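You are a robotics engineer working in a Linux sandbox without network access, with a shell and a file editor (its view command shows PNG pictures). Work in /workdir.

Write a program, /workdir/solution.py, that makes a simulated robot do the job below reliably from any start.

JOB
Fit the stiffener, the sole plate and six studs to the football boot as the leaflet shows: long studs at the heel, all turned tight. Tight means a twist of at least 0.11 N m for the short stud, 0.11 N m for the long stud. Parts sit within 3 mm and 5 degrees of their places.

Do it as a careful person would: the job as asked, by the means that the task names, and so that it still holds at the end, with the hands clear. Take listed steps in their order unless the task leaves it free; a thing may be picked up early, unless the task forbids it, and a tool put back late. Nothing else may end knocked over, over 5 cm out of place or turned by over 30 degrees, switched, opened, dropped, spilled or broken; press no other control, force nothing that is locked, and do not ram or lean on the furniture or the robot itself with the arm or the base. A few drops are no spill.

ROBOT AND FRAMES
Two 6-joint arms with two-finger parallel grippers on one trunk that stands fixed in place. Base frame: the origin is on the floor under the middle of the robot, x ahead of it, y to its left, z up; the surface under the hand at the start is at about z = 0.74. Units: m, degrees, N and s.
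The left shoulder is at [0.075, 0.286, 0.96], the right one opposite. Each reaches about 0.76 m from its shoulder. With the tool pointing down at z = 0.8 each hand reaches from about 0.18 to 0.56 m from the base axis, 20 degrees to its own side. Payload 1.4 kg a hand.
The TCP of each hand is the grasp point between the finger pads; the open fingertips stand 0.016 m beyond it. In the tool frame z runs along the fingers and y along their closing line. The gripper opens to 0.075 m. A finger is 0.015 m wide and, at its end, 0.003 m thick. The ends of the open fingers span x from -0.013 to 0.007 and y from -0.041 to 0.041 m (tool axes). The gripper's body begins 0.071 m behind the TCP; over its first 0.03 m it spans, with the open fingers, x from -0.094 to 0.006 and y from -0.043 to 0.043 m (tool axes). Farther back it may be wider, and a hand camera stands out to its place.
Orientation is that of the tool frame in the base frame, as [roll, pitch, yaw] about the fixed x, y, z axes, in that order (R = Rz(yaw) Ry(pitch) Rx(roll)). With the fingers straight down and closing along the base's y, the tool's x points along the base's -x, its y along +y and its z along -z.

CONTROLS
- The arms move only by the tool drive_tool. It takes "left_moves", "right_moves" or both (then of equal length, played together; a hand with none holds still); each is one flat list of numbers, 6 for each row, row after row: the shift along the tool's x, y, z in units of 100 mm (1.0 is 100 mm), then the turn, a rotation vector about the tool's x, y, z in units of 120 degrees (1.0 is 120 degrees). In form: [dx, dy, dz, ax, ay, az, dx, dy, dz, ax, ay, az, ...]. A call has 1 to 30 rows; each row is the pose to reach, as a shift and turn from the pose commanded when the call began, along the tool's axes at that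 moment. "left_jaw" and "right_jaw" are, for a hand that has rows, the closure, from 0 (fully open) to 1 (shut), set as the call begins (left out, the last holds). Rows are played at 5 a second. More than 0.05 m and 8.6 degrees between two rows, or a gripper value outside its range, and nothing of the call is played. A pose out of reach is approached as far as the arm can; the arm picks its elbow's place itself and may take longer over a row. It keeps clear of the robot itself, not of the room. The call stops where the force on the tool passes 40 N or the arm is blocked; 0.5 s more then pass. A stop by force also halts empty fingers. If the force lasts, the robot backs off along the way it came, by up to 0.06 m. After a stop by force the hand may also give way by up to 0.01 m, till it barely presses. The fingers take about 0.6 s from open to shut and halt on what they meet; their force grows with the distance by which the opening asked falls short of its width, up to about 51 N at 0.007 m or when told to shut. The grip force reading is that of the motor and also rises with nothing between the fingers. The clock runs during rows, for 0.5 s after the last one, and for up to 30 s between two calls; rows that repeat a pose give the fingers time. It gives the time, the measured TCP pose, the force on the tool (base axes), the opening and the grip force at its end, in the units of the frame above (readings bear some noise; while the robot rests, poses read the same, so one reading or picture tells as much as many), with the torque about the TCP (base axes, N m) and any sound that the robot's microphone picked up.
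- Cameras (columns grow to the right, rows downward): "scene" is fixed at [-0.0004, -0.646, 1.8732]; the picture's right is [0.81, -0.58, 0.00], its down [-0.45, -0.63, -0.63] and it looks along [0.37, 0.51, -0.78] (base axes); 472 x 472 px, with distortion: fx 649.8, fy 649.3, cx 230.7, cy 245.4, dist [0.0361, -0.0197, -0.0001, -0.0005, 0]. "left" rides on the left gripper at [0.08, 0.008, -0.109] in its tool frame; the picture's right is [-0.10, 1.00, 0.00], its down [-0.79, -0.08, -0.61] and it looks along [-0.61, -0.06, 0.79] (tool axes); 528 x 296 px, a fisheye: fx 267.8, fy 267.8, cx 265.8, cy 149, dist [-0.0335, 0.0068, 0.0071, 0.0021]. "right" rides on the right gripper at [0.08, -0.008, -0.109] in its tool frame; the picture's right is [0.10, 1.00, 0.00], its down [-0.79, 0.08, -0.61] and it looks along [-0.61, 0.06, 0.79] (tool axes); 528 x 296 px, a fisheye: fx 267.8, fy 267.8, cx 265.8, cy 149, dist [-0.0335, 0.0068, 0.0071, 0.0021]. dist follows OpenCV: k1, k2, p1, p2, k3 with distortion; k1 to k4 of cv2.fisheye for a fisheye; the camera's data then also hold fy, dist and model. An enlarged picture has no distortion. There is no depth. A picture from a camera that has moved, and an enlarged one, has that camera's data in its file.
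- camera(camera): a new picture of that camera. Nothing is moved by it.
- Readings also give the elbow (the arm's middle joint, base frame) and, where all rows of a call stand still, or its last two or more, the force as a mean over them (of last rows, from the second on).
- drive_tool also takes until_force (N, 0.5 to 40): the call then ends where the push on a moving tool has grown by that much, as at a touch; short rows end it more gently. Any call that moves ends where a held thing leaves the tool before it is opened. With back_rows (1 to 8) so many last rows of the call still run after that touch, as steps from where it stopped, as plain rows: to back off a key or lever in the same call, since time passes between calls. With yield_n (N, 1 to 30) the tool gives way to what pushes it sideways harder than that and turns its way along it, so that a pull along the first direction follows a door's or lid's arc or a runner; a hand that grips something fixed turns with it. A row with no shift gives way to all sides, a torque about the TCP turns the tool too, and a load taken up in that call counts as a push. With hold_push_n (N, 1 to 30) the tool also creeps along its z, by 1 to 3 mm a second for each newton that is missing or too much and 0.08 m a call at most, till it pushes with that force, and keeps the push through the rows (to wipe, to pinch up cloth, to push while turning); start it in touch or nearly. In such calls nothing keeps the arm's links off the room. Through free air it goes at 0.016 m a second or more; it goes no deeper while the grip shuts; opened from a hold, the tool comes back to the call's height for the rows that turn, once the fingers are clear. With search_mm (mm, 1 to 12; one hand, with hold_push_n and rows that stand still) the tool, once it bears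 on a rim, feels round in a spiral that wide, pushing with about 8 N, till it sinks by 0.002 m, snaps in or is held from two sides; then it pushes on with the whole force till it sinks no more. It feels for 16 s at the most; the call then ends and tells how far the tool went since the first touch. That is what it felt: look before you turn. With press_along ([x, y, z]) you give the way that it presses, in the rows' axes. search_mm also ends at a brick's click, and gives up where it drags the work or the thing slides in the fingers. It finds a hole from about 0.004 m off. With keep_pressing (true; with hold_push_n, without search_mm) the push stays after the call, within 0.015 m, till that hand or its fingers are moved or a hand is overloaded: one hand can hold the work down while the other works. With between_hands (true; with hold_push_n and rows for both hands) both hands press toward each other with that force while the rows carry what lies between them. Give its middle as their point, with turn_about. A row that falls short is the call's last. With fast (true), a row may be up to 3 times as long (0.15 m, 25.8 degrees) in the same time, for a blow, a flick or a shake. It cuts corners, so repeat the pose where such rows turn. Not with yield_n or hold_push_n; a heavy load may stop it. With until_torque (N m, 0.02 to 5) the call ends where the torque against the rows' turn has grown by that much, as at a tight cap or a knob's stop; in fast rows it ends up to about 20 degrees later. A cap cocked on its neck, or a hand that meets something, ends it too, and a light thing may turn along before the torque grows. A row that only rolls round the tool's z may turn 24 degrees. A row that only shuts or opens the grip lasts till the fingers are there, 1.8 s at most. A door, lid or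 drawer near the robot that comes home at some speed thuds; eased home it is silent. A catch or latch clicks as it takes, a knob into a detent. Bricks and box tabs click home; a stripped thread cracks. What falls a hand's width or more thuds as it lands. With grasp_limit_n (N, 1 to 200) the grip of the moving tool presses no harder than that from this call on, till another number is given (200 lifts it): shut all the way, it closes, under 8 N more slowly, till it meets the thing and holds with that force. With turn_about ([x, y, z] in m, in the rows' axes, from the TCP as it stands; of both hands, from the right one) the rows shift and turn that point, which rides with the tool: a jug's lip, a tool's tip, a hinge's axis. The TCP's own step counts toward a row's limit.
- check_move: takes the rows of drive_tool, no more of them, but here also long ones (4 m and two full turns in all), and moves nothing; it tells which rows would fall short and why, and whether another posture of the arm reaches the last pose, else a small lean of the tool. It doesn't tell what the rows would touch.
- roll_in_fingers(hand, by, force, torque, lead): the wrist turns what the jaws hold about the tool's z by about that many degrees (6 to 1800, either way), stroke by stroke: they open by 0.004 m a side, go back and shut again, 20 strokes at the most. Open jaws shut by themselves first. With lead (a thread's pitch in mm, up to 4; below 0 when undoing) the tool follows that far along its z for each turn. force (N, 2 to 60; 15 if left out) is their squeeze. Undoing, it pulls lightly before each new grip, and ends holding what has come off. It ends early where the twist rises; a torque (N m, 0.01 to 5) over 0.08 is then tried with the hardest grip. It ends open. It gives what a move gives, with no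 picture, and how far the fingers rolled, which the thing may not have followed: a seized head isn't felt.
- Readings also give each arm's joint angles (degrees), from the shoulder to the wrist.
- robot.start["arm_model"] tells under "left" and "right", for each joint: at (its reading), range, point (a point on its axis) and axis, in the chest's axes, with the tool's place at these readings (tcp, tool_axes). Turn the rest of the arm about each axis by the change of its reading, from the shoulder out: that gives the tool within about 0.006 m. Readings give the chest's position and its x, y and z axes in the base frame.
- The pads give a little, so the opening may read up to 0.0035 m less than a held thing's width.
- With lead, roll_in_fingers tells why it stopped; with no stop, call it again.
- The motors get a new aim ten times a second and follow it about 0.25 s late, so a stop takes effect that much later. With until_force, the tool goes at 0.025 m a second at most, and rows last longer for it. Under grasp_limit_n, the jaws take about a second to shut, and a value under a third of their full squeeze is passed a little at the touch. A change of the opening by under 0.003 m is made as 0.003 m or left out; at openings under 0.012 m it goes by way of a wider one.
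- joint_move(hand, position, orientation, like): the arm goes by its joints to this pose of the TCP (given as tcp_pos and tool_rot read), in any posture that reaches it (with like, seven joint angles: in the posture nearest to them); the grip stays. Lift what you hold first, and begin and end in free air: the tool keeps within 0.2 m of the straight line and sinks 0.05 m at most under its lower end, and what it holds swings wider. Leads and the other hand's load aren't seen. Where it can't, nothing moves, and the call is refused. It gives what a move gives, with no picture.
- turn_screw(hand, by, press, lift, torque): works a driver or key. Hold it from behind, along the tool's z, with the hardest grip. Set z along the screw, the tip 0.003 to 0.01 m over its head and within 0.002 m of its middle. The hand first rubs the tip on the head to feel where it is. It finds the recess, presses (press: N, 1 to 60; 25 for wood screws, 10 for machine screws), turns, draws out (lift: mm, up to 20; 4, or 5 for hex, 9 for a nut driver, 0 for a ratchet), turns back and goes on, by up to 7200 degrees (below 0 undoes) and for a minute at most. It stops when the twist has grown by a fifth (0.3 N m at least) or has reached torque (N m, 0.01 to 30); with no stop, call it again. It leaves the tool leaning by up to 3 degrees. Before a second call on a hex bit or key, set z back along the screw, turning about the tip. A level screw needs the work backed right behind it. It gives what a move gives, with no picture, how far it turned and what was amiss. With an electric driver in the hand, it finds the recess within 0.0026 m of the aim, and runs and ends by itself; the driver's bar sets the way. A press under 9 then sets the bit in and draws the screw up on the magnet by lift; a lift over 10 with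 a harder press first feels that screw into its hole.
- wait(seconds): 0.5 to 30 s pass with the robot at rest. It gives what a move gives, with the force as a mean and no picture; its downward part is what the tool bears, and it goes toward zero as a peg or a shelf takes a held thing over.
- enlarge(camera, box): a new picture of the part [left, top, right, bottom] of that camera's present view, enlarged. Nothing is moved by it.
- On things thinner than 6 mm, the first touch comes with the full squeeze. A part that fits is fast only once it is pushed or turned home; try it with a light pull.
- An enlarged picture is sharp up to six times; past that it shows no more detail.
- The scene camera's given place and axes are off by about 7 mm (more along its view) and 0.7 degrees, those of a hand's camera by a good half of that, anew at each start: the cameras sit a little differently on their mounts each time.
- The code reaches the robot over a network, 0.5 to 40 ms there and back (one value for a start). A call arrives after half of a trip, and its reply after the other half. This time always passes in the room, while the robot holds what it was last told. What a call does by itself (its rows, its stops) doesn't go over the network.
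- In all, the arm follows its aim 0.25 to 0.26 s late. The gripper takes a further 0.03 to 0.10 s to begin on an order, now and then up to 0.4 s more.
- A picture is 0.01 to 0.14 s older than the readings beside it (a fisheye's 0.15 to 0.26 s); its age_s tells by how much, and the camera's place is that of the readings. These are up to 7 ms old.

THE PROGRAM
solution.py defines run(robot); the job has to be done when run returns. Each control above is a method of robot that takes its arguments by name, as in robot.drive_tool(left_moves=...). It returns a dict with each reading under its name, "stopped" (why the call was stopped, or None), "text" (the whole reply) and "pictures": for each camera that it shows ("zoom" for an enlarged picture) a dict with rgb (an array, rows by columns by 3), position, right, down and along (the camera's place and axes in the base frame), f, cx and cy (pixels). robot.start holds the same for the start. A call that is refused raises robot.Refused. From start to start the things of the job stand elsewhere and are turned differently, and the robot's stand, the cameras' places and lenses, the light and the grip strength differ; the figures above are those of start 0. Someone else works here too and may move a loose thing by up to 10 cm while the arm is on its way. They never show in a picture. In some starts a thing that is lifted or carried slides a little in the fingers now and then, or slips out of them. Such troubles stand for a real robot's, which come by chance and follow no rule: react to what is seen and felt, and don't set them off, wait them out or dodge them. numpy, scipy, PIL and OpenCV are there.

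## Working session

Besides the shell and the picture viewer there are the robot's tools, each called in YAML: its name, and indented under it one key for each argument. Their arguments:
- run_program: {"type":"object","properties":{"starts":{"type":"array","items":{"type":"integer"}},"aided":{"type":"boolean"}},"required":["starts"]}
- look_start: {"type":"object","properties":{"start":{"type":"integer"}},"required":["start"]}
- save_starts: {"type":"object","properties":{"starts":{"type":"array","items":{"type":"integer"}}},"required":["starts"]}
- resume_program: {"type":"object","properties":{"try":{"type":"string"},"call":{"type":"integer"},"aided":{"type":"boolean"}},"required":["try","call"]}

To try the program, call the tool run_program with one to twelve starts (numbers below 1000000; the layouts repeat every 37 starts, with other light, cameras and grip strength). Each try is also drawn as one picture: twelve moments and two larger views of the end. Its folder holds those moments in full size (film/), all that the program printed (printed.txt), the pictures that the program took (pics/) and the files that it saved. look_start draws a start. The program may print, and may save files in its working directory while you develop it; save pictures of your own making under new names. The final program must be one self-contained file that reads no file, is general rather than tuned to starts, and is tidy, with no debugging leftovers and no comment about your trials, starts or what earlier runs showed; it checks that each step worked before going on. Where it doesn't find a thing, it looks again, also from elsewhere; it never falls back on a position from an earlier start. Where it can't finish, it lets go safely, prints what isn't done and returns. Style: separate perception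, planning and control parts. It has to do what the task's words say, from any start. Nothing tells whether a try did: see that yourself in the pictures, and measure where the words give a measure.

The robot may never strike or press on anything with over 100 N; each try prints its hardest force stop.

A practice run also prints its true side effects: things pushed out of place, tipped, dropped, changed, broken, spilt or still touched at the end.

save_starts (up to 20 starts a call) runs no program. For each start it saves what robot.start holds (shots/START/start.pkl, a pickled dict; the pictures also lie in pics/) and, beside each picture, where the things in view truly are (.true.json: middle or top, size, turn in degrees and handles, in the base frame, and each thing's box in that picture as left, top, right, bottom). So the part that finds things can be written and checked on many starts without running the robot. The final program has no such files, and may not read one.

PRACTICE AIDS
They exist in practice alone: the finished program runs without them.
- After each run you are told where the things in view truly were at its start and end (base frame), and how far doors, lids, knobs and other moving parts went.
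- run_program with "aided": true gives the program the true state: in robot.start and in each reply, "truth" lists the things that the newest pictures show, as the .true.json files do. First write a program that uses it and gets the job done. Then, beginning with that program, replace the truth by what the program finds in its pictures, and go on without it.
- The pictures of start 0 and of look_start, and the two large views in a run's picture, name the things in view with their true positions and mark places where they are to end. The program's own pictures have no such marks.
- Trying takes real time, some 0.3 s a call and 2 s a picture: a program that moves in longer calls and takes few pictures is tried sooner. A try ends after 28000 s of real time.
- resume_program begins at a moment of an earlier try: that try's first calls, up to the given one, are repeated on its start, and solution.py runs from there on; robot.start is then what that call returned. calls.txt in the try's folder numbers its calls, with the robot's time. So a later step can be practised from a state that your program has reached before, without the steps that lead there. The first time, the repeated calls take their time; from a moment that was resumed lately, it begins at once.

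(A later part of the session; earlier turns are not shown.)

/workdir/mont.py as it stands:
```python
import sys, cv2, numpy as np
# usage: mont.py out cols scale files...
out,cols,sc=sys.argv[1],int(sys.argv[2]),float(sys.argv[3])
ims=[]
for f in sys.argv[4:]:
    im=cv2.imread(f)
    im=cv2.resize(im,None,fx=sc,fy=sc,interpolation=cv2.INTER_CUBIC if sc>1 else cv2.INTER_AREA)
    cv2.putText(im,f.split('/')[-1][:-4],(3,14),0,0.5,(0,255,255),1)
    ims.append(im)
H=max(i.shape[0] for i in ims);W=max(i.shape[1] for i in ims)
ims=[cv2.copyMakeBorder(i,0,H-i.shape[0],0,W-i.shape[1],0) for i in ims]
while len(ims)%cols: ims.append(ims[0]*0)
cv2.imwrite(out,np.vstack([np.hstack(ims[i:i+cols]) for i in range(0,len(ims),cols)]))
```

View /workdir/v/a.png

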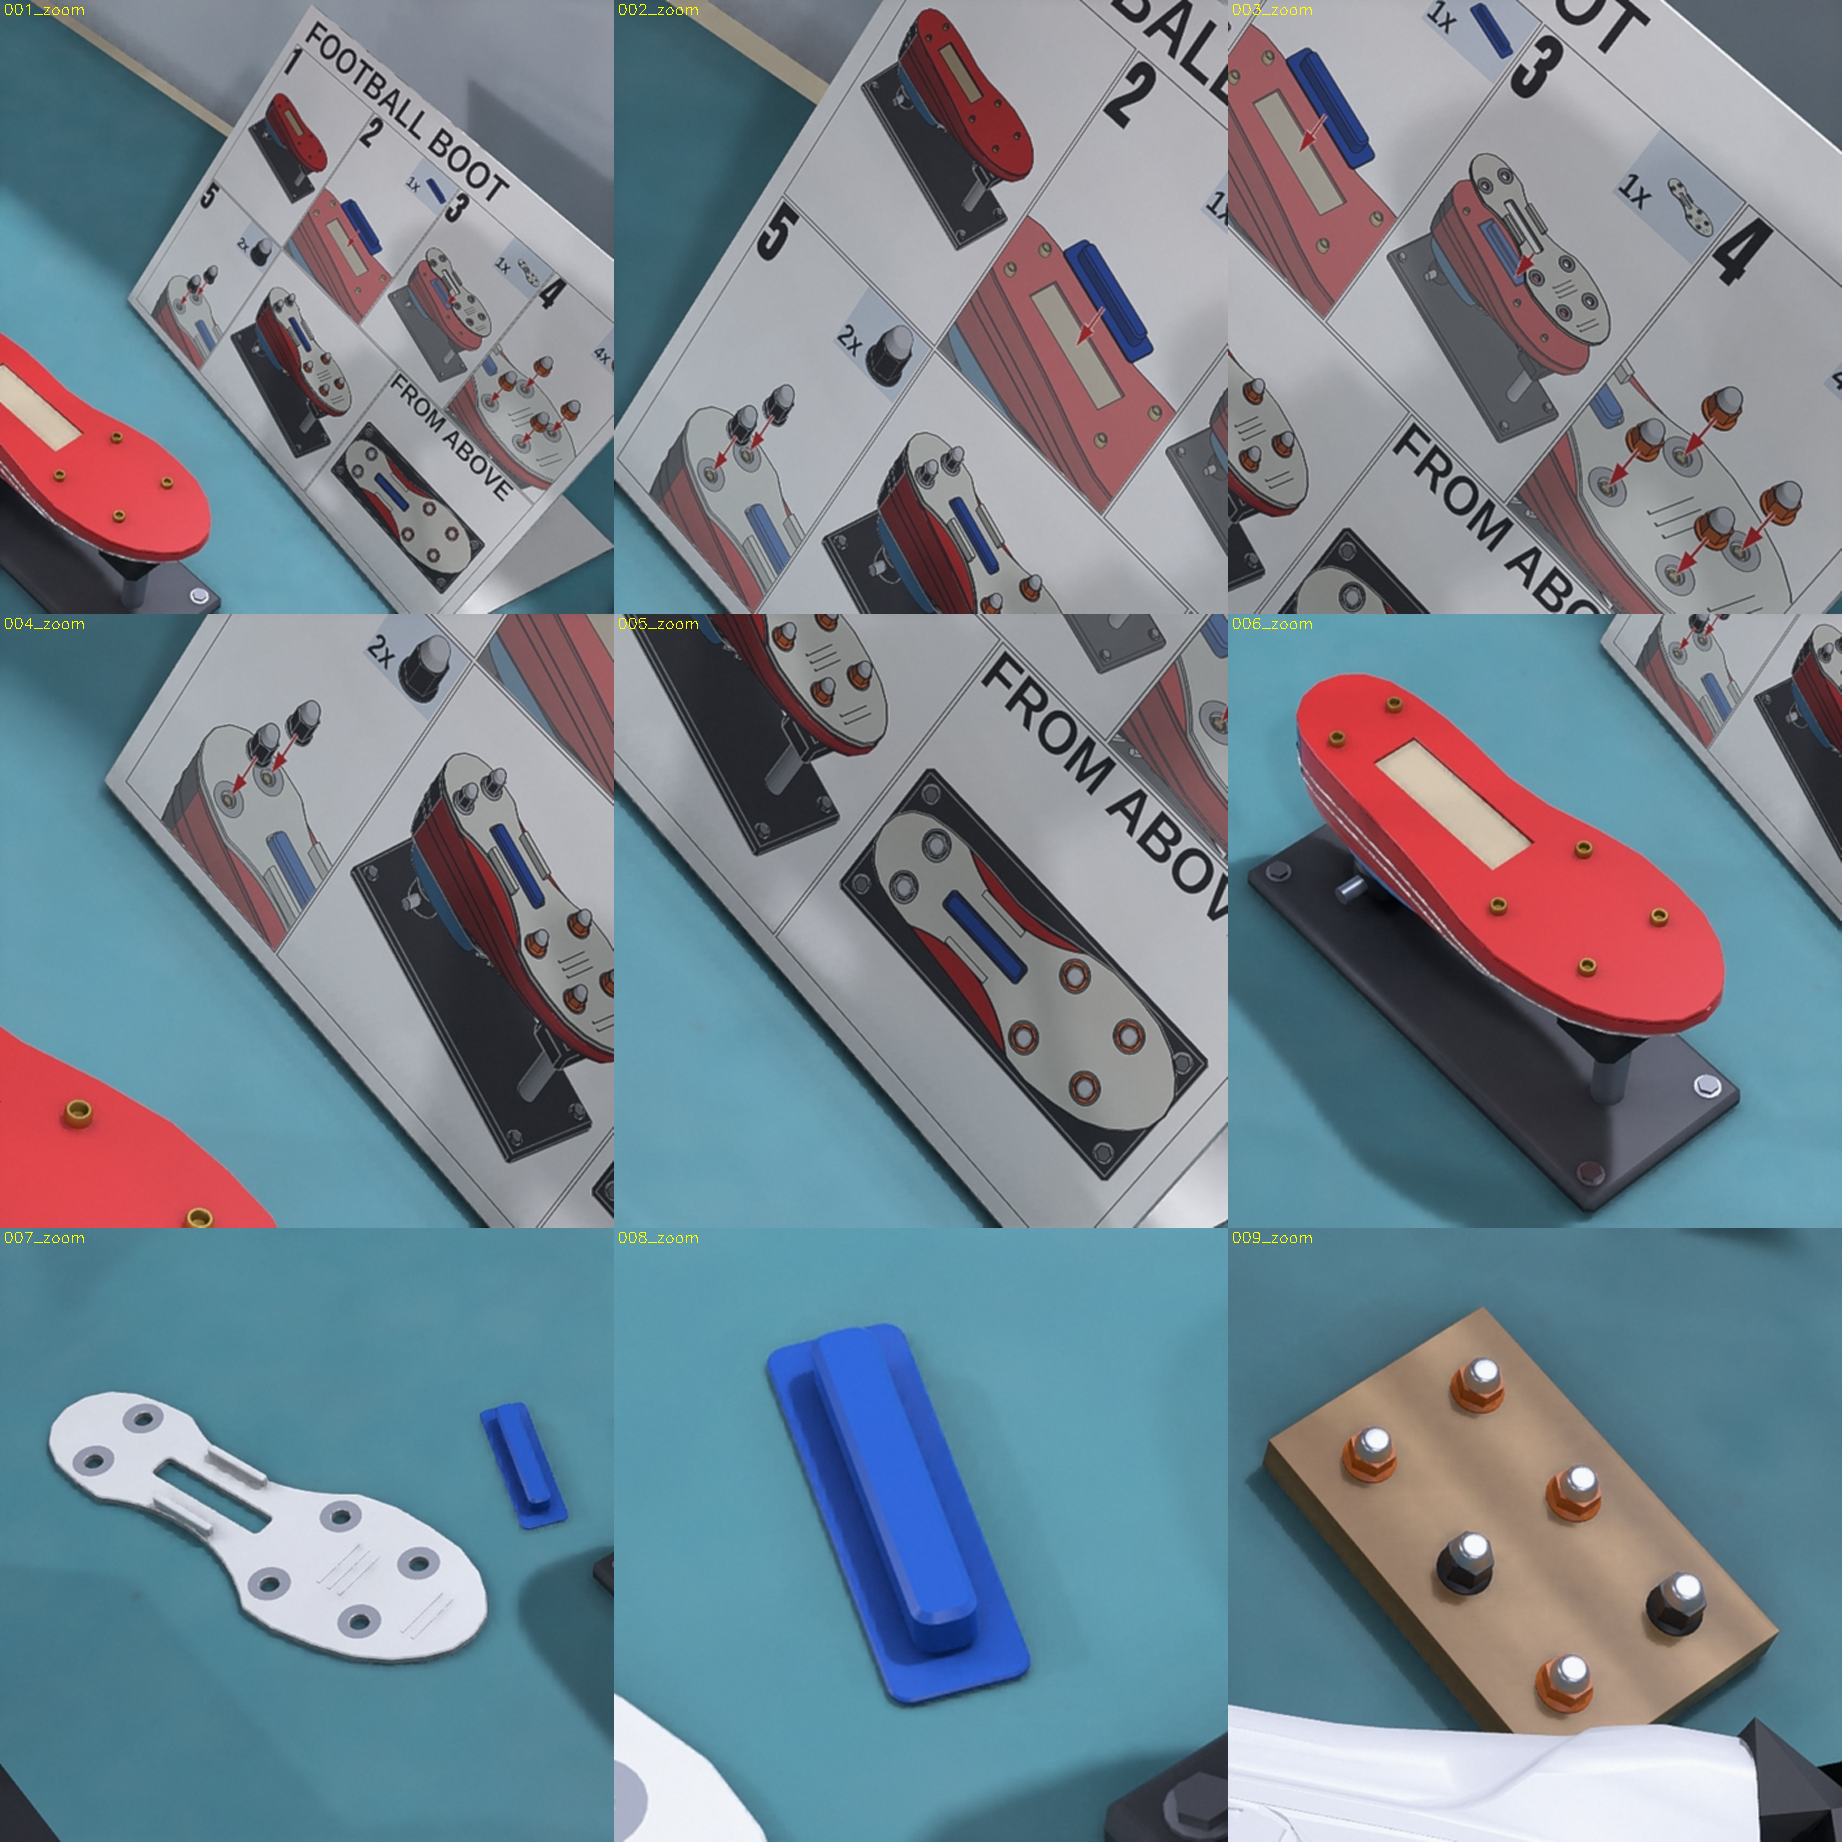

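```bash
cd /workdir; python3 mont.py v/a.png 3 1.2 $(ls runs/004_start1/pics/*.png | tail -n +4); python3 -c "
import pickle
L=pickle.load(open('runs/004_start1/log.pkl','rb'))
print(L[1]['r']['text']); print(L[1]['r']['truth'] if 'truth' in L[1]['r'] else None); print(L[0]['r'].keys())"
```

```text
t: 3.9
left_tcp_pos: [0.36, 0.3276, 0.8986]
left_tool_rot: [-179.8, -24.2, -179.8]
left_force: [-7.0, -0.9, -0.3]
left_moment: [-0.01, -0.08, 0.04]
left_finger_gap: 0.075
left_grip_force: 0.0
left_joint angles: [-4.0, 41.3, 0.0, 75.9, 87.0, 91.4, -3.5]
left_elbow: [0.2542, 0.314, 1.1581]
right_tcp_pos: [0.4203, -0.1983, 0.9888]
right_tool_rot: [179.6, 1.2, -159.3]
right_force: [-6.1, -2.4, -3.5]
right_moment: [0.03, -0.07, 0.04]
right_finger_gap: 0.075
right_grip_force: 0.2
right_joint angles: [16.1, 33.5, 0.0, 58.9, 86.4, 89.6, -4.5]
right_elbow: [0.219, -0.2539, 1.18]
right hand out of reach, approached as far as the arm can: row 10 (row 10: joint 4 at its end (1 is at the shoulder); short by 0.017 m and 1.0 degrees)
right joints allow a turn about the tool's z of: [120.0, -120.0]
chest position: [0.0001, -0.0, 0.9598]
chest axes: [[1.0, 0.0001, 0.0], [-0.0001, 1.0, 0.0], [0.0, 0.0, 1.0]]
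[{'name': 'stiffener', 'centre': [0.495, 0.224, 0.746], 'size': [0.09, 0.026, 0.012], 'yaw': -111.0, 'tilt': 0, 'foot_top_z': [0.74, 0.752]}, {'name': 'sole plate', 'centre': [0.362, 0.278, 0.746], 'size': [0.28, 0.099, 0.012], 'yaw': -75.0, 'tilt': 0, 'foot_top_z': [0.74, 0.752]}, {'name': 'short stud', 'centre': [0.51, -0.268, 0.763], 'size': [0.019, 0.019, 0.02], 'yaw': -97.0, 'tilt': 0, 'foot_top_z': [0.753, 0.773]}, {'name': 'short stud', 'centre': [0.499, -0.367, 0.763], 'size': [0.019, 0.019, 0.02], 'yaw': -97.0, 'tilt': 0, 'foot_top_z': [0.753, 0.773]}, {'name': 'short stud', 'centre': [0.56, -0.274, 0.763], 'size': [0.019, 0.019, 0.02], 'yaw': -97.0, 'tilt': 0, 'foot_top_z': [0.753, 0.773]}, {'name': 'short stud', 'centre': [0.554, -0.323, 0.763], 'size': [0.019, 0.019, 0.02], 'yaw': -97.0, 'tilt': 0, 'foot_top_z': [0.753, 0.773]}, {'name': 'long stud', 'centre': [0.505, -0.317, 0.765], 'size': [0.019, 0.019, 0.024], 'yaw': -97.0, 'tilt': 0, 'foot_top_z': [0.753, 0.777]}, {'name': 'long stud', 'centre': [0.548, -0.373, 0.765], 'size': [0.019, 0.019, 0.024], 'yaw': -97.0, 'tilt': 0, 'foot_top_z': [0.753, 0.777]}, {'name': 'stud block', 'centre': [0.529, -0.32, 0.749], 'size': [0.15, 0.1, 0.018], 'yaw': -97.0, 'tilt': 0, 'foot_top_z': [0.74, 0.758]}, {'name': 'leaflet', 'centre': [0.81, -0.075, 0.873], 'size': [0.42, 0.193, 0.265], 'yaw': -101.0, 'tilt': 0, 'foot_top_z': [0.74, 1.005]}]
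dict_keys(['stopped', 'text', 't', 'left_tcp_pos', 'left_tool_rot', 'left_force', 'left_moment', 'left_finger_gap', 'left_grip_force', 'left_joint angles', 'left_elbow', 'right_tcp_pos', 'right_tool_rot', 'right_force', 'right_moment', 'right_finger_gap', 'right_grip_force', 'right_joint angles', 'right_elbow', "left joints allow a turn about the tool's z of", 'chest position', 'chest axes', 'truth'])
```

View /workdir/v/a.png

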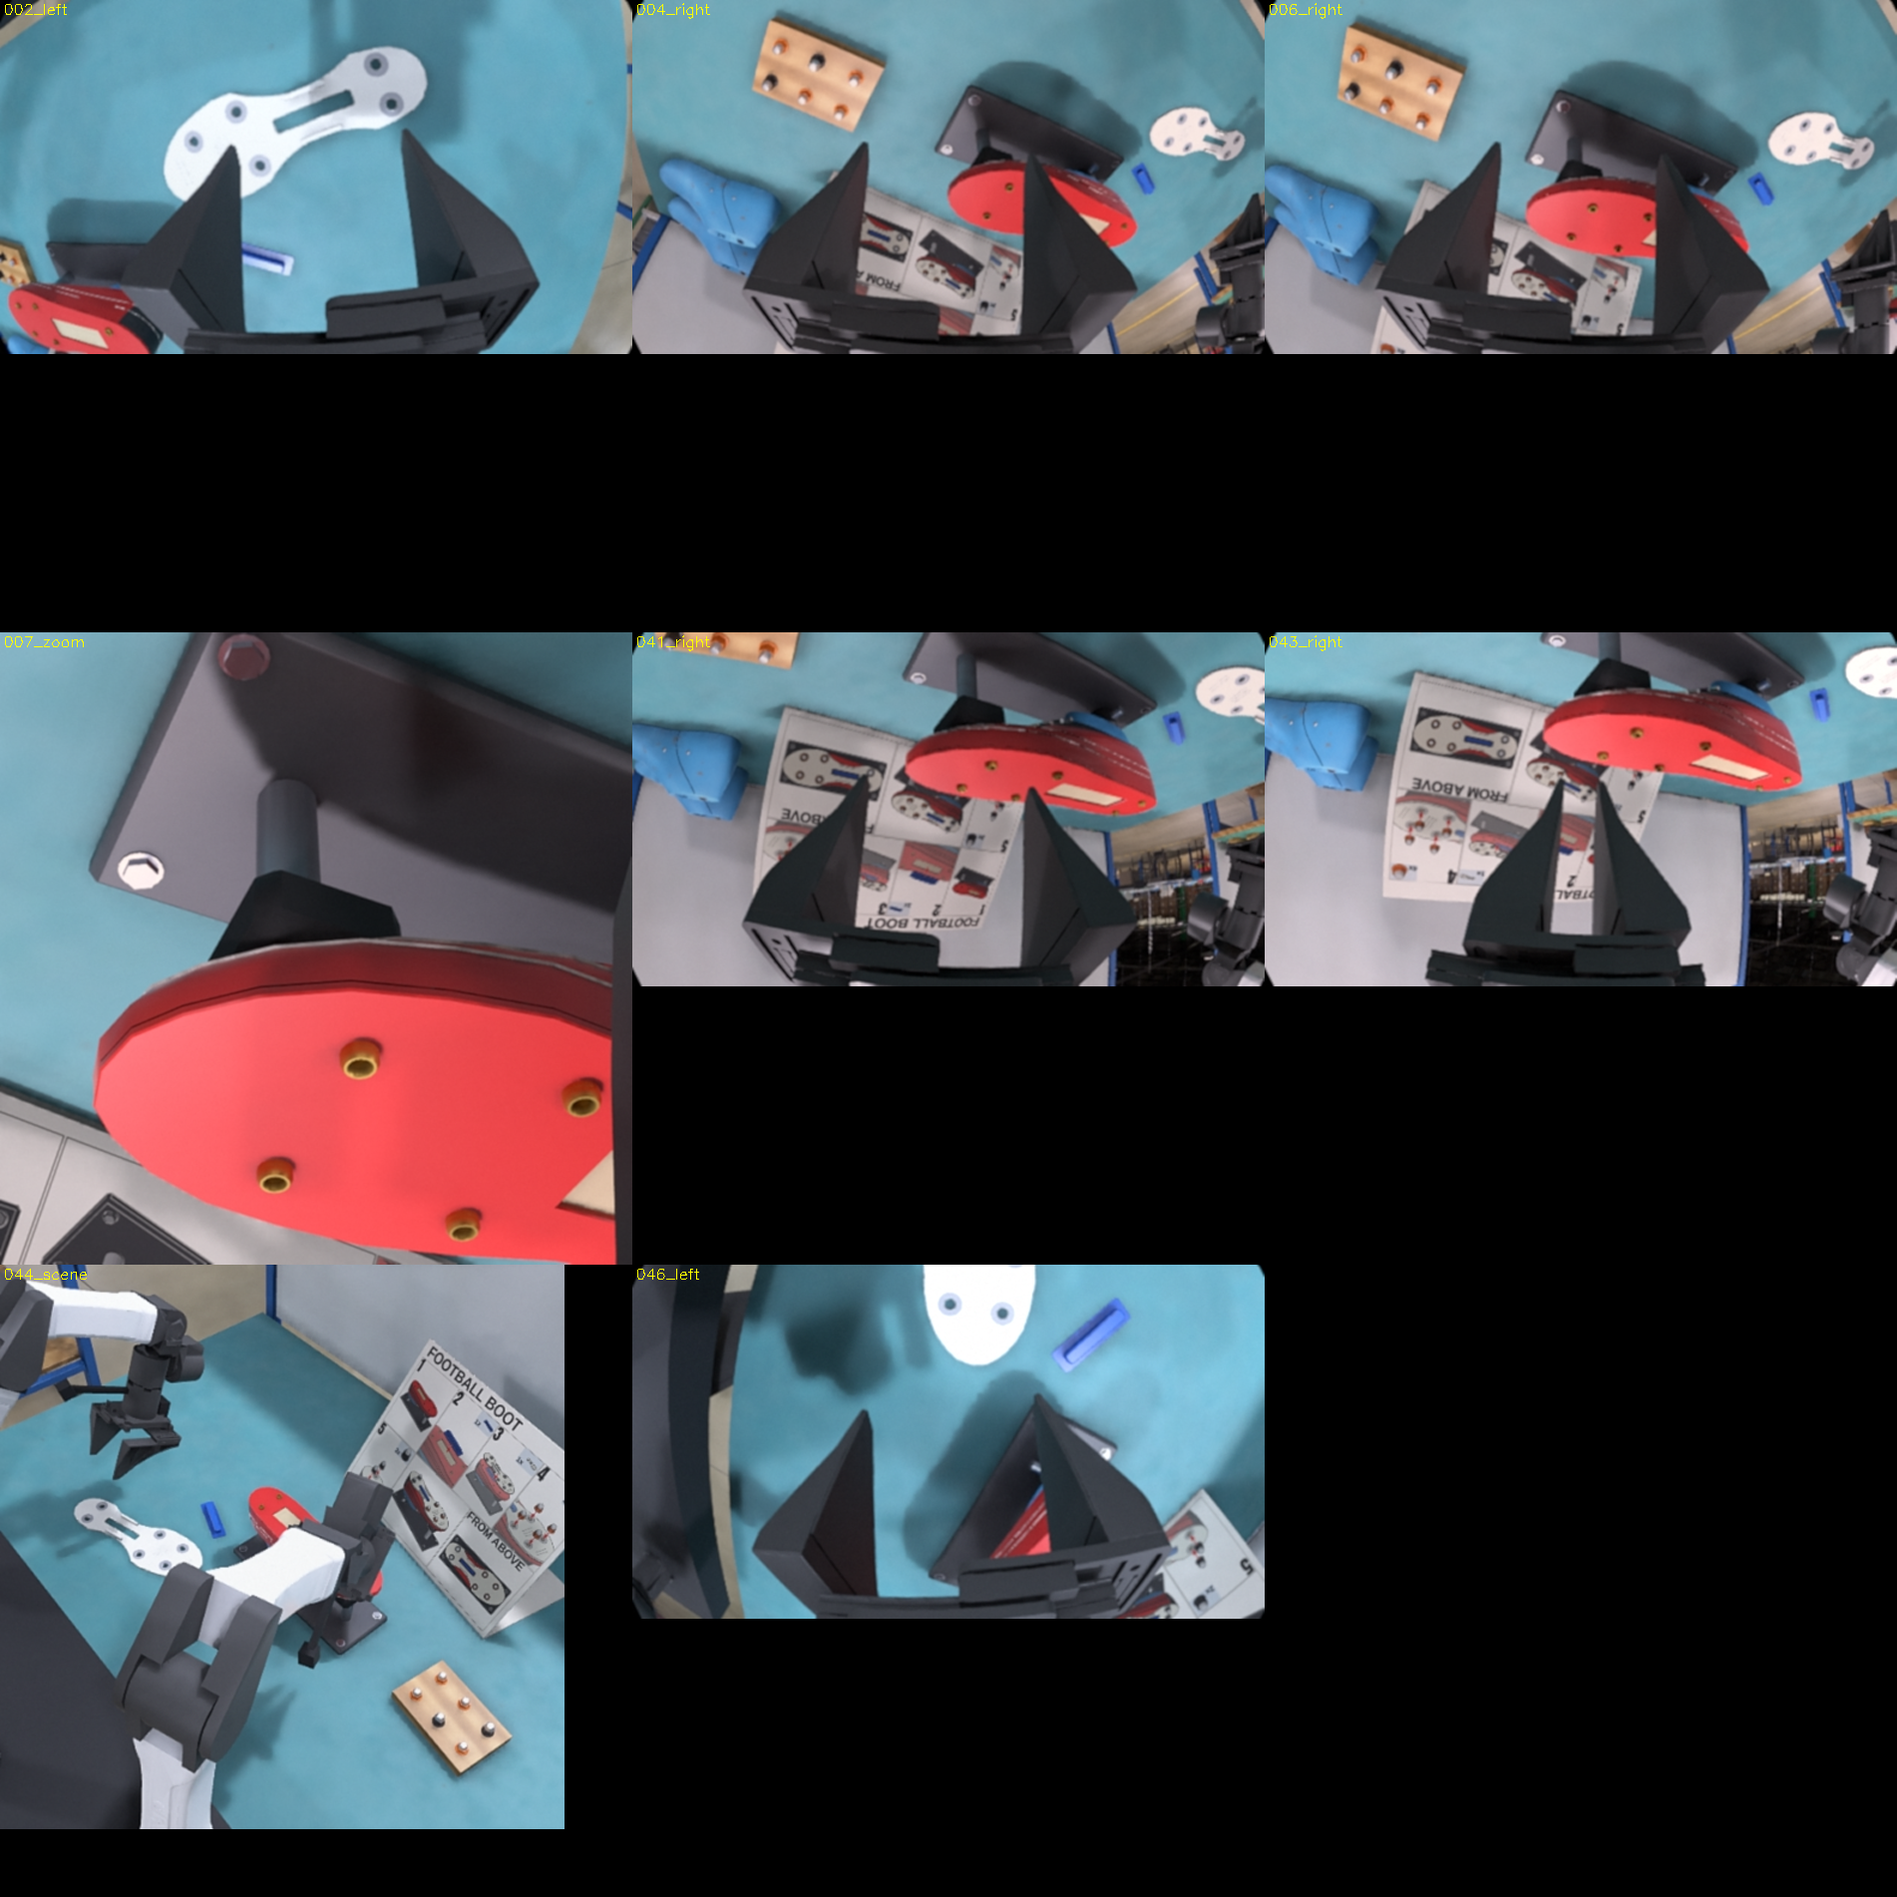

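```bash
cd /workdir; cat > kin0.py <<'E'
import numpy as np, pickle
from scipy.spatial.transform import Rotation as Rot
from scipy.optimize import least_squares
def rv(v): return Rot.from_rotvec(v).as_matrix()
def rot_of(rpy): return Rot.from_euler('xyz',rpy,degrees=True).as_matrix()
J=[0,1,3,4,5,6]
def fk(m,q):
    R=np.eye(3); t=np.zeros(3)
    for j,a in zip(J,q):
        ax=np.array(m['axis'][j]); ax/=np.linalg.norm(ax); p=np.array(m['point'][j])
        r=rv(ax*np.radians(a-m['at'][j]))
        t=t+R@(p-r@p); R=R@r
    return R@np.array(m['tcp'])+t, R@np.array(m['tool_axes']).T
if __name__=='__main__':
    np.set_printoptions(precision=4,suppress=True,linewidth=160)
    for s in (0,1,5):
      d=pickle.load(open(f'shots/{s}/start.pkl','rb'))
      for side in ('left','right'):
        m=d['arm_model'][side]
        q0=[0,0,90,0,90,0]
        R=np.eye(3); t=np.zeros(3)
        print(s,side)
        for j,a in zip(J,q0):
            ax=np.array(m['axis'][j]); ax/=np.linalg.norm(ax); p=np.array(m['point'][j])
            print('  ',R@p+t,R@ax)
            r=rv(ax*np.radians(a-m['at'][j]))
            t=t+R@(p-r@p); R=R@r
        print(fk(m,q0))
    d=pickle.load(open(f'shots/1/start.pkl','rb'))
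    L=pickle.load(open('runs/004_start1/log.pkl','rb'))
    for l in L[:4]+L[-3:]:
        r=l['r']; side=l['side']
        p,R=fk(d['arm_model'][side],np.array(r[side+'_joint angles'])[J])
        print((p+[0,0,0.96]-r[side+'_tcp_pos'])*1000,np.degrees(Rot.from_matrix(R@rot_of(r[side+'_tool_rot']).T).as_rotvec()),r[side+'_finger_gap'])
E
python3 kin0.py
```

```text
0 left
   [ 0.06    0.3    -0.0409] [ 0.  0. -1.]
   [0.08 0.3  0.  ] [0. 1. 0.]
   [0.08  0.3   0.264] [ 0.  1. -0.]
   [0.325 0.3   0.324] [ 0.  1. -0.]
   [0.399  0.3    0.3635] [ 0. -0.  1.]
   [0.4343 0.3    0.3239] [-1.     -0.0001 -0.    ]
(array([0.5654, 0.2999, 0.2799]), array([[-0.    , -0.0001,  1.    ],
       [ 0.    ,  1.    ,  0.0001],
       [-1.    ,  0.0001,  0.    ]]))
0 right
   [ 0.06   -0.3    -0.0409] [0. 0. 1.]
   [ 0.08   -0.2999  0.    ] [0. 1. 0.]
   [ 0.08  -0.3    0.264] [0. 1. 0.]
   [ 0.325  -0.3     0.3239] [0. 1. 0.]
   [ 0.399  -0.3     0.3634] [-0.0001  0.     -1.    ]
   [ 0.4343 -0.3     0.3239] [ 1.     -0.     -0.0001]
(array([ 0.5652, -0.3   ,  0.2799]), array([[-0.0002,  0.    ,  1.    ],
       [-0.    ,  1.    , -0.    ],
       [-1.    , -0.0001, -0.0001]]))
1 left
   [ 0.06    0.3    -0.0409] [ 0.  0. -1.]
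   [0.08 0.3  0.  ] [-0.0001  1.      0.    ]
   [0.08   0.2999 0.264 ] [-0.0001  1.     -0.    ]
   [0.325 0.3   0.324] [-0.0001  1.      0.    ]
   [0.399  0.3    0.3635] [0. 0. 1.]
   [0.4343 0.3    0.3241] [-1.     -0.0001  0.0001]
(array([0.5653, 0.3001, 0.28  ]), array([[-0.    , -0.0001,  1.    ],
       [-0.    ,  1.    ,  0.0001],
       [-1.    , -0.    , -0.0001]]))
1 right
   [ 0.06   -0.3    -0.0409] [0. 0. 1.]
   [ 0.08 -0.3  -0.  ] [-0.0001  1.      0.    ]
   [ 0.08  -0.3    0.264] [-0.0001  1.      0.    ]
   [ 0.325  -0.2999  0.324 ] [-0.0001  1.      0.    ]
   [ 0.399  -0.3     0.3635] [-0.0001 -0.     -1.    ]
   [ 0.4343 -0.3     0.324 ] [ 1.      0.0001 -0.0001]
(array([ 0.5653, -0.3   ,  0.28  ]), array([[-0.0001, -0.    ,  1.    ],
       [ 0.    ,  1.    ,  0.0001],
       [-1.    ,  0.    , -0.0001]]))
5 left
   [ 0.06    0.3    -0.0409] [ 0.  0. -1.]
   [0.08 0.3  0.  ] [0.0001 1.     0.    ]
   [0.08  0.3   0.264] [0.0001 1.     0.    ]
   [0.325  0.2999 0.324 ] [0.0001 1.     0.    ]
   [0.3989 0.3    0.3635] [ 0. -0.  1.]
   [0.4343 0.3    0.3239] [-1.      0.0001  0.    ]
(array([0.5653, 0.2999, 0.28  ]), array([[ 0.    ,  0.0001,  1.    ],
       [ 0.0001,  1.    , -0.0001],
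       [-1.    , -0.    , -0.    ]]))
5 right
   [ 0.06   -0.3    -0.0409] [0. 0. 1.]
   [ 0.08   -0.2999  0.    ] [-0.  1.  0.]
   [ 0.08   -0.3     0.2641] [-0.  1. -0.]
   [ 0.325 -0.3    0.324] [-0.  1. -0.]
   [ 0.399  -0.3     0.3635] [-0. -0. -1.]
   [ 0.4342 -0.3     0.324 ] [ 1.      0.0001 -0.    ]
(array([ 0.5652, -0.3   ,  0.2799]), array([[-0.    , -0.0001,  1.    ],
       [ 0.    ,  1.    ,  0.0001],
       [-1.    , -0.    , -0.    ]]))
[0.0202 0.1928 0.2396] [ 0.0104 -0.064   0.0182] 0.075
[-0.1378 -0.1112 -0.1817] [-0.0831 -0.0532 -0.0982] 0.075
[ 0.1043 -0.3276 -0.071 ] [-0.0052  0.0227 -0.0145] 0.075
[-0.4037  0.3311 -0.0298] [-0.0016  0.0287  0.0651] 0.075
[0.2095 0.6318 0.1305] [ 0.0353 -0.084   0.0421] 0.075
[ 0.0972  0.1469 -0.1036] [-0.0169  0.0008  0.0213] 0.0151
[0.096  0.3263 0.0091] [-0.0284  0.0594  0.0927] 0.075
```

```bash
cd /workdir; cat > base1.py <<'E'
import numpy as np, pickle, time, json
from scipy.spatial.transform import Rotation as Rot
np.set_printoptions(precision=3,suppress=True,linewidth=200)
LOG=[]
def rot_of(rpy): return Rot.from_euler('xyz',rpy,degrees=True).as_matrix()
def rv(v): return Rot.from_rotvec(v).as_matrix()
def rlog(R): return Rot.from_matrix(R).as_rotvec()
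def Rx(a): c,s=np.cos(a),np.sin(a); return np.array([[1,0,0],[0,c,-s],[0,s,c]])
def Ry(a): c,s=np.cos(a),np.sin(a); return np.array([[c,0,s],[0,1,0],[-s,0,c]])
def Rz(a): c,s=np.cos(a),np.sin(a); return np.array([[c,-s,0],[s,c,0],[0,0,1]])
rad=np.radians; deg=np.degrees
def tool(head,pitch,roll=0):
    return Rz(rad(head))@Ry(-rad(pitch))@Rx(rad(roll))@np.diag([-1.,1,-1])
TA=np.array([[0,0,1.],[0,1,0],[-1,0,0]])
FORE=np.hypot(.245,.06); FA=np.arctan2(.245,.06)
def fk(side,q):
    q=rad(q); p=np.array([.06,.3 if side=='left' else -.3,.96])
    R=Rz(q[0]); p=p+R@[.02,0,0]
    R=R@Ry(q[1]); p=p+R@[0,0,.264]
    R=R@Ry(q[2]-np.pi/2); p=p+R@[.245,0,.06]
    R=R@Ry(q[3]); p=p+R@[.074,0,0]
    R=R@Rz(q[4])@Rx(q[5])@TA
    return p+R@[.044,0,.1663],R
def ik(side,p,R):
    c=p-R@[.044,0,.1663]-[.06,.3 if side=='left' else -.3,.96]
    q1=np.arctan2(c[1],c[0]); z=Rz(-q1)@R[:,2]
    q5=np.arcsin(z[1]); ph=np.arctan2(-z[2],z[0])
    r=np.hypot(c[0],c[1])-.02-.074*np.cos(ph); h=c[2]+.074*np.sin(ph)
    cb=(r*r+h*h-.264**2-FORE**2)/(2*.264*FORE)
    if cb>1: return None
    b=np.arccos(cb); q2=np.arctan2(r,h)-np.arctan2(FORE*np.sin(b),.264+FORE*cb)
    q3=b-FA+np.pi/2; q4=ph-(q2+q3-np.pi/2)
    M=(Rz(q1)@Ry(ph)@Rz(q5)).T@R@TA.T
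    return deg([q1,q2,q3,q4,q5,np.arctan2(M[2,1],M[1,1])])
class Hand:
    def __init__(s,robot,side):
        s.robot=robot; s.side=side; s.take(robot.start); s.qc=s.q.copy()
    def take(s,r):
        s.r=r; s.p=np.array(r[s.side+'_tcp_pos']); s.R=rot_of(r[s.side+'_tool_rot'])
        a=np.array(r[s.side+'_joint angles'])[[0,1,3,4,5,6]]; k=-1 if s.side=='left' else 1
        s.q=np.array([k*a[0],a[1],a[2],a[3],-k*(a[4]-90),k*a[5]])
        s.qik=ik(s.side,s.p,s.R); s.F=np.r_[r[s.side+'_force'],r[s.side+'_moment']]
    def rows(s,qs,jaw=None,tag='',**kw):
        p0,R0=fk(s.side,s.qc); out=[]
        for q in qs:
            p,R=fk(s.side,q); out+=list(R0.T@(p-p0)*10)+list(deg(rlog(R0.T@R))/120)
        a={s.side+'_moves':[float(x) for x in out]}
        if jaw is not None: a[s.side+'_jaw']=jaw
        r=s.robot.drive_tool(**a,**kw); s.take(r); s.qc=np.array(qs[-1],float)
        LOG.append(dict(tag=tag,side=s.side,qc=s.qc.copy(),qs=np.array(qs),q=s.q.copy(),qik=s.qik,p=s.p,R=s.R,F=s.F,t=r['t'],text=r['text']))
        if 'reach' in r['text'] or r['stopped']: print('!!',r['stopped'],[l for l in r['text'].split('\n') if 'reach' in l])
        return r
    def goq(s,q,jaw=None,hold=0,**kw):
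        q=np.array(q,float); n=1
        while True:
            qs=[s.qc+(q-s.qc)*k/n for k in range(n+1)]; P=[fk(s.side,x) for x in qs]
            if all(np.linalg.norm(a[0]-b[0])<.04 and deg(np.linalg.norm(rlog(a[1].T@b[1])))<7 for a,b in zip(P,P[1:])): break
            n+=1
        qs=qs[1:]+[q]*hold
        for i in range(0,len(qs),30): r=s.rows(qs[i:i+30],jaw,**kw)
        return r
    def go(s,p,R,**kw):
        q=ik(s.side,np.array(p,float),R); assert q is not None and abs(q[3])<87 and abs(q[5])<117,(p,q)
        return s.goq(q,**kw)
E
python3 - <<'E'
exec(open('/workdir/base1.py').read())
L=pickle.load(open('/workdir/runs/004_start1/log.pkl','rb'))
class Rb: pass
for l in L[:3]+L[-2:]:
    rb=Rb(); rb.start=l['r']; h=Hand(rb,l['side']); print(h.q,h.qik-h.q)
for name,side,P in [('farheel','right',(.548,.101,.875)),('nearheel','right',(.51,.101,.875)),('farmid','right',(.555,-.034,.875)),('neartoe','right',(.507,-.087,.875)),('Lfarheel','left',(.548,.101,.875))]:
    az=deg(np.arctan2(P[1]+(.3 if side=='right' else -.3),P[0]-.06))
    for th in (20,30,40,45,50,55):
        o=[]
        for dh in (-60,-45,-30,0,30):
            R=tool(az+dh,th); q=ik(side,np.array(P)-R@[0,0,.01]*1,R)
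            o.append('   --   ' if q is None else '%3.0f/%3.0f '%(q[2]-13.76,q[3]))
        print(name,round(az),th,*o)
E
cat base1.py > solution.py; cat >> solution.py <<'E'
def run(robot):
    H=Hand(robot,'right')
    H.go([0.52,-0.06,0.93],tool(25,40),hold=8)
    q0=H.qc.copy(); print(q0,H.q-q0)
    for j in range(6):
        for d in [0.25,0.5,0.75,1,1.25,1.5,2,2.5,2,1.5,1.25,1,0.75,.5,0,-.5,-1,-1.5,-1,-.5,0]:
            q=q0.copy(); q[j]+=d
            H.rows([q]*4,tag=f'j{j}'); print(j,d,H.q-q0,(H.qik-q0).round(2),H.F)
    for k in range(3):
        H.take(robot.wait(seconds=3)); print('wait',H.q-q0,H.F)
    pickle.dump(LOG,open('log.pkl','wb'))
E
```

```text
[ 4.  41.2 76.4 85.8  1.3  3.2] [-0.021  0.069 -0.033  0.031 -0.013 -0.009]
[16.1 33.5 58.9 86.4  0.4 -4.5] [-0.016  0.107 -0.201  0.13   0.095 -0.115]
[23.7 30.7 71.6 71.   0.2  2.6] [ 0.052 -0.    -0.012 -0.004 -0.01   0.034]
[ 20.5  16.5 105.2  19.6  -0.3   0.6] [-0.016 -0.026  0.008  0.019  0.01   0.012]
[-29.5  40.8  66.8  82.9   4.2  28.9] [-0.067 -0.033  0.044 -0.047  0.052  0.006]
farheel 39 20    --       --       --       --       --   
farheel 39 30    --       --       --       --       --   
farheel 39 40    --       --       --     26/ 38     --   
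farheel 39 45    --       --     27/ 38   42/ 24   27/ 38 
farheel 39 50    --     14/ 47   41/ 25   53/ 13   41/ 25 
farheel 39 55    --     31/ 33   51/ 14   62/  2   51/ 14 
nearheel 42 20    --       --       --       --       --   
nearheel 42 30    --       --       --       --       --   
nearheel 42 40    --      7/ 61   34/ 40   46/ 29   34/ 40 
nearheel 42 45    --     29/ 45   46/ 29   57/ 18   46/ 29 
nearheel 42 50    --     40/ 35   56/ 18   66/  7   56/ 18 
nearheel 42 55   7/ 61   49/ 25   63/  8   73/ -3   63/  8 
farmid 28 20    --       --       --       --       --   
farmid 28 30    --     22/ 63   35/ 51   43/ 43   35/ 51 
farmid 28 40  22/ 64   45/ 43   57/ 30   65/ 21   57/ 30 
farmid 28 45  32/ 57   53/ 35   65/ 21   73/ 11   65/ 21 
farmid 28 50  39/ 50   60/ 26   72/ 12   81/  1   72/ 12 
farmid 28 55  45/ 44   66/ 18   78/  2   87/ -9   78/  2 
neartoe 25 20  41/ 66   46/ 59   50/ 54   53/ 50   50/ 54 
neartoe 25 30  52/ 56   61/ 45   67/ 37   72/ 31   67/ 37 
neartoe 25 40  61/ 47   73/ 32   81/ 21   87/ 12   81/ 21 
neartoe 25 45  65/ 43   79/ 25   87/ 13   94/  3   87/ 13 
neartoe 25 50  69/ 39   84/ 18   93/  4  100/ -6   93/  4 
neartoe 25 55  72/ 34   88/ 10   99/ -5  106/-16   99/ -5 
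Lfarheel -22 20  11/ 80   25/ 69   31/ 63   36/ 58   31/ 63 
Lfarheel -22 30  34/ 64   47/ 51   54/ 42   60/ 36   54/ 42 
Lfarheel -22 40  47/ 53   61/ 36   71/ 25   77/ 16   71/ 25 
Lfarheel -22 45  52/ 48   68/ 29   77/ 16   85/  7   77/ 16 
Lfarheel -22 50  56/ 43   73/ 21   84/  7   91/ -3   84/  7 
Lfarheel -22 55  61/ 38   79/ 13   89/ -2   97/-13   89/ -2 
```

run_program:
  starts: [1]

```text
start 1: the program ran to its end; ended at 184 s after 130 calls; force stops 0; side effects: none; picture: runs/005_start1/film.png
truly, at the start (base frame, m): stiffener middle [0.495, 0.224, 0.746], turned -111.0 degrees; sole plate middle [0.362, 0.278, 0.746], turned -75.0 degrees; short stud middle [0.51, -0.268, 0.763], turned -97.0 degrees; short stud middle [0.499, -0.367, 0.763], turned -97.0 degrees; short stud middle [0.56, -0.274, 0.763], turned -97.0 degrees; short stud middle [0.554, -0.323, 0.763], turned -97.0 degrees; long stud middle [0.505, -0.317, 0.765], turned -97.0 degrees; long stud middle [0.548, -0.373, 0.765], turned -97.0 degrees
truly, at the end (base frame, m): stiffener middle [0.495, 0.224, 0.746], turned -111.0 degrees; sole plate middle [0.362, 0.278, 0.746], turned -75.0 degrees; short stud middle [0.51, -0.268, 0.763], turned -97.0 degrees; short stud middle [0.499, -0.367, 0.763], turned -97.0 degrees; short stud middle [0.56, -0.274, 0.763], turned -97.0 degrees; short stud middle [0.554, -0.323, 0.763], turned -97.0 degrees; long stud middle [0.505, -0.317, 0.765], turned -97.0 degrees; long stud middle [0.548, -0.373, 0.765], turned -97.0 degrees; leaflet middle [0.81, -0.075, 0.873], turned -101.0 degrees; stud block middle [0.529, -0.32, 0.749], turned -97.0 degrees
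.129 -0.505 -0.39   0.623] [-0.26  0.43 -0.28 -0.43 -0.46  0.63] [ 0.2  -0.9   0.2  -0.04 -0.11  0.05]
5 1.25 [-0.272  0.396 -0.129 -0.505 -0.39   0.623] [-0.25  0.41 -0.25 -0.44 -0.46  0.64] [-0.3  -0.4  -0.8   0.04 -0.09  0.03]
5 1.5 [-0.272  0.396 -0.129 -0.505 -0.39   0.823] [-0.27  0.41 -0.25 -0.45 -0.34  0.85] [-0.3  -0.5  -0.1  -0.01 -0.1   0.02]
5 2 [-0.272  0.396 -0.129 -0.505 -0.39   1.523] [-0.28  0.38 -0.22 -0.45 -0.42  1.53] [ 0.4  -0.9  -0.2  -0.03 -0.08  0.04]
5 2.5 [-0.272  0.396 -0.129 -0.505 -0.39   1.723] [-0.29  0.37 -0.21 -0.46 -0.34  1.68] [ 1.   -0.5  -0.3  -0.05 -0.09  0.01]
5 2 [-0.272  0.296 -0.129 -0.505 -0.39   1.723] [-0.28  0.35 -0.18 -0.47 -0.35  1.68] [ 0.7   0.5   0.2  -0.03 -0.09  0.  ]
5 1.5 [-0.272  0.296 -0.129 -0.505 -0.39   1.623] [-0.28  0.35 -0.18 -0.47 -0.35  1.68] [ 3.4   1.    1.1  -0.04 -0.05 -0.01]
5 1.25 [-0.272  0.396 -0.129 -0.505 -0.49   1.623] [-0.26  0.38 -0.22 -0.44 -0.5   1.62] [ 1.5  -0.1   0.2   0.03 -0.1   0.03]
5 1 [-0.272  0.396 -0.129 -0.505 -0.39   1.523] [-0.27  0.36 -0.19 -0.46 -0.42  1.54] [ 0.8  -0.3   0.1   0.05 -0.06 -0.08]
5 0.75 [-0.272  0.396 -0.129 -0.505 -0.39   1.523] [-0.27  0.36 -0.19 -0.46 -0.42  1.54] [ 0.6  -0.1  -0.5   0.07 -0.06 -0.06]
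5 0.5 [-0.272  0.396 -0.129 -0.505 -0.39   1.023] [-0.26  0.39 -0.24 -0.43 -0.45  1.09] [ 1.   -0.6   0.   -0.02 -0.03 -0.08]
5 0 [-0.272  0.396 -0.129 -0.505 -0.29   0.523] [-0.26  0.38 -0.23 -0.43 -0.39  0.55] [ 0.6  -0.5  -0.6   0.02 -0.04 -0.02]
5 -0.5 [-0.272  0.396 -0.229 -0.505 -0.29   0.223] [-0.28  0.42 -0.24 -0.46 -0.32  0.24] [-0.3   0.1  -0.9   0.04 -0.04 -0.06]
5 -1 [-0.272  0.296 -0.129 -0.505 -0.29  -0.577] [-0.25  0.41 -0.23 -0.47 -0.39 -0.51] [ 1.2   0.5  -0.7   0.04  0.   -0.06]
5 -1.5 [-0.272  0.396 -0.229 -0.505 -0.29  -0.877] [-0.3   0.38 -0.22 -0.46 -0.3  -0.85] [ 0.3  -0.1  -0.1   0.02 -0.01 -0.03]
5 -1 [-0.272  0.396 -0.229 -0.505 -0.29  -0.877] [-0.3   0.38 -0.22 -0.46 -0.3  -0.85] [ 1.6   0.   -0.3   0.   -0.04 -0.03]
5 -0.5 [-0.272  0.396 -0.129 -0.505 -0.29  -0.777] [-0.28  0.37 -0.2  -0.46 -0.31 -0.83] [ 1.7   0.4  -0.8  -0.05 -0.04 -0.03]
5 0 [-0.272  0.396 -0.129 -0.505 -0.39  -0.777] [-0.26  0.37 -0.21 -0.46 -0.39 -0.74] [ 1.3   0.3   0.5  -0.03 -0.04  0.04]
wait [-0.272  0.396 -0.129 -0.505 -0.39  -0.777] [ 1.3  -0.4   0.   -0.02 -0.06  0.02]
wait [-0.272  0.396 -0.129 -0.505 -0.39  -0.777] [ 2.8  -1.   -0.5  -0.06 -0.06  0.06]
wait [-0.272  0.396 -0.129 -0.505 -0.39  -0.777] [ 1.5   0.2  -0.5  -0.07 -0.07  0.  ]
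```

```bash
cd /workdir; python3 - <<'E'
exec(open('/workdir/base1.py').read())
L=pickle.load(open('/workdir/runs/005_start1/log.pkl','rb'))
q0=L[0]['qc']; print(q0,L[0]['q']-q0)
def jac(side,q):
    p,R=fk(side,q); J=np.zeros((6,6))
    for j in range(6):
        d=np.array(q,float); d[j]+=.01; p2,R2=fk(side,d); J[:,j]=np.r_[p2-p,rlog(R2@R.T)]/rad(.01)
    return J
J=jac('right',q0)
for j in range(6):
    S=[l for l in L if l['tag']==f'j{j}']
    print('cmd',' '.join('%5.2f'%(l['qc']-q0)[j] for l in S))
    print('q  ',' '.join('%5.2f'%(l['q']-q0)[j] for l in S))
    print('tau',' '.join('%5.2f'%(J.T@l['F'])[j] for l in S)); print()
E
```

```text
[27.972 29.604 84.929 25.505 -1.91   2.277] [ 0.028 -0.904  1.171  0.895  0.61  -0.677]
cmd  0.25  0.50  0.75  1.00  1.25  1.50  2.00  2.50  2.00  1.50  1.25  1.00  0.75  0.50  0.00 -0.50 -1.00 -1.50 -1.00 -0.50  0.00
q    0.13  0.23  0.33  0.63  0.63  1.23  1.43  2.23  1.93  1.83  1.73  1.33  1.23  0.93  0.23 -0.07 -0.67 -0.97 -0.87 -0.67 -0.47
tau -0.55 -0.10 -0.93 -0.02  0.02 -0.53 -0.48 -0.53 -0.15 -0.49  0.52  0.27 -0.21  0.56 -0.09  0.08  0.20  0.09  0.20 -0.13 -0.57

cmd  0.25  0.50  0.75  1.00  1.25  1.50  2.00  2.50  2.00  1.50  1.25  1.00  0.75  0.50  0.00 -0.50 -1.00 -1.50 -1.00 -0.50  0.00
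q   -0.80 -0.80 -0.70 -0.40  0.10  0.40  0.80  1.30  1.40  1.30  1.30  1.30  1.30  1.30  1.30  1.20  0.40  0.30  0.30  0.30  0.40
tau  0.74  0.33 -0.32 -0.05  0.14  0.11  0.24  0.10  0.73  0.52  0.39  0.78  0.75  1.60  1.26  1.29  1.81  2.08  1.30  0.66  1.05

cmd  0.25  0.50  0.75  1.00  1.25  1.50  2.00  2.50  2.00  1.50  1.25  1.00  0.75  0.50  0.00 -0.50 -1.00 -1.50 -1.00 -0.50  0.00
q    0.77  0.87  0.87  0.87  0.87  1.47  1.57  1.97  1.87  1.87  1.87  1.67  1.27  1.27  0.67  0.47  0.27 -0.23 -0.23 -0.13 -0.23
tau  0.61 -0.85 -1.52 -0.19 -1.25 -1.28 -1.44 -1.37 -1.33  0.91  1.12  2.03  1.75  1.20  1.76  2.05  1.49  1.50  1.48 -1.00 -0.44

cmd  0.25  0.50  0.75  1.00  1.25  1.50  2.00  2.50  2.00  1.50  1.25  1.00  0.75  0.50  0.00 -0.50 -1.00 -1.50 -1.00 -0.50  0.00
q    0.19  0.09  0.19  0.19  0.69  0.69  0.99  1.29  1.39  1.39  1.39  1.39  1.39  1.29  0.69  0.69  0.39 -0.91 -0.81 -0.81 -0.81
tau -0.33 -0.93 -0.67 -0.41 -0.42 -0.47 -0.40 -0.62 -0.39 -0.58  0.13 -0.27  0.26 -0.39 -0.41 -0.19  0.14 -0.64 -0.57 -0.65 -0.51

cmd  0.25  0.50  0.75  1.00  1.25  1.50  2.00  2.50  2.00  1.50  1.25  1.00  0.75  0.50  0.00 -0.50 -1.00 -1.50 -1.00 -0.50  0.00
q    0.31  0.31  0.41  0.61  0.61  0.91  1.41  1.51  1.71  1.51  1.61  1.51  1.51  1.01  0.61  0.21 -0.29 -0.69 -0.79 -0.69 -0.59
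tau -0.03 -0.05  0.03 -0.01 -0.11  0.02 -0.29 -0.14 -0.18 -0.07 -0.15 -0.06 -0.03 -0.03  0.01 -0.08 -0.05  0.03 -0.03 -0.16 -0.20

cmd  0.25  0.50  0.75  1.00  1.25  1.50  2.00  2.50  2.00  1.50  1.25  1.00  0.75  0.50  0.00 -0.50 -1.00 -1.50 -1.00 -0.50  0.00
q   -0.28 -0.18 -0.08  0.62  0.62  0.82  1.52  1.72  1.72  1.62  1.62  1.52  1.52  1.02  0.52  0.22 -0.58 -0.88 -0.88 -0.78 -0.78
tau -0.08 -0.09 -0.08 -0.13 -0.03 -0.06 -0.11 -0.10 -0.04 -0.05 -0.06  0.05  0.06 -0.00 -0.01  0.07  0.07  0.02 -0.02 -0.03 -0.07
```

```bash
cd /workdir; cat base1.py > solution.py; cat >> solution.py <<'E'
def run(robot):
    H=Hand(robot,'right'); rng=np.random.default_rng(0)
    H.go([0.52,-0.06,0.95],tool(25,42),hold=4)
    q0=H.qc.copy()
    D=np.array([.4,1.3,.9,1.,.7,.6])
    def rep(tag,q):
        p,R=fk('right',q); print(tag,(H.qik-q).round(2),((H.p-p)*1000).round(1))
    # decaying dither
    for name,amp,n in (('dith2',2.0,10),('dith3',3.0,14)):
      for k in range(8):
        q=q0+rng.uniform(-1,1,6)
        H.rows([q+D*np.array([1,-1,1,1,1,1])*amp*(1-i/n)*(-1)**i for i in range(n)]+[q],tag=name); rep(name,q)
    for name,amp,n in (('slow2',2.0,8),):
      for k in range(8):
        q=q0+rng.uniform(-1,1,6)
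        H.rows([q+D*np.array([1,-1,1,1,1,1])*amp*(1-(i//2)/n)*(-1)**(i//2) for i in range(2*n)]+[q],tag=name); rep(name,q)
    # same side approach
    for name,n in (('side2',2),('side5',5)):
      for k in range(8):
        q=q0+rng.uniform(-.5,.5,6); b=np.array([2,-4,3,-3,-3,3.])
        H.rows([q+b]*3+[q+b*(1-i/n) for i in range(1,n+1)]+[q]*3,tag=name); rep(name,q)
    # pulses
    for j in range(6):
        for a in [1.0,1.3,1.6,2.0,2.5,3]:
          for sg in (1,1,-1,-1):
            qa=H.qik.copy(); q=qa.copy(); q[j]+=sg*a*D[j]
            H.rows([q,qa],tag=f'p{j}'); print('pulse',j,round(sg*a*D[j],2),(H.qik-qa).round(2))
    pickle.dump(LOG,open('log.pkl','wb'))
E
```

```text
(no output)
```

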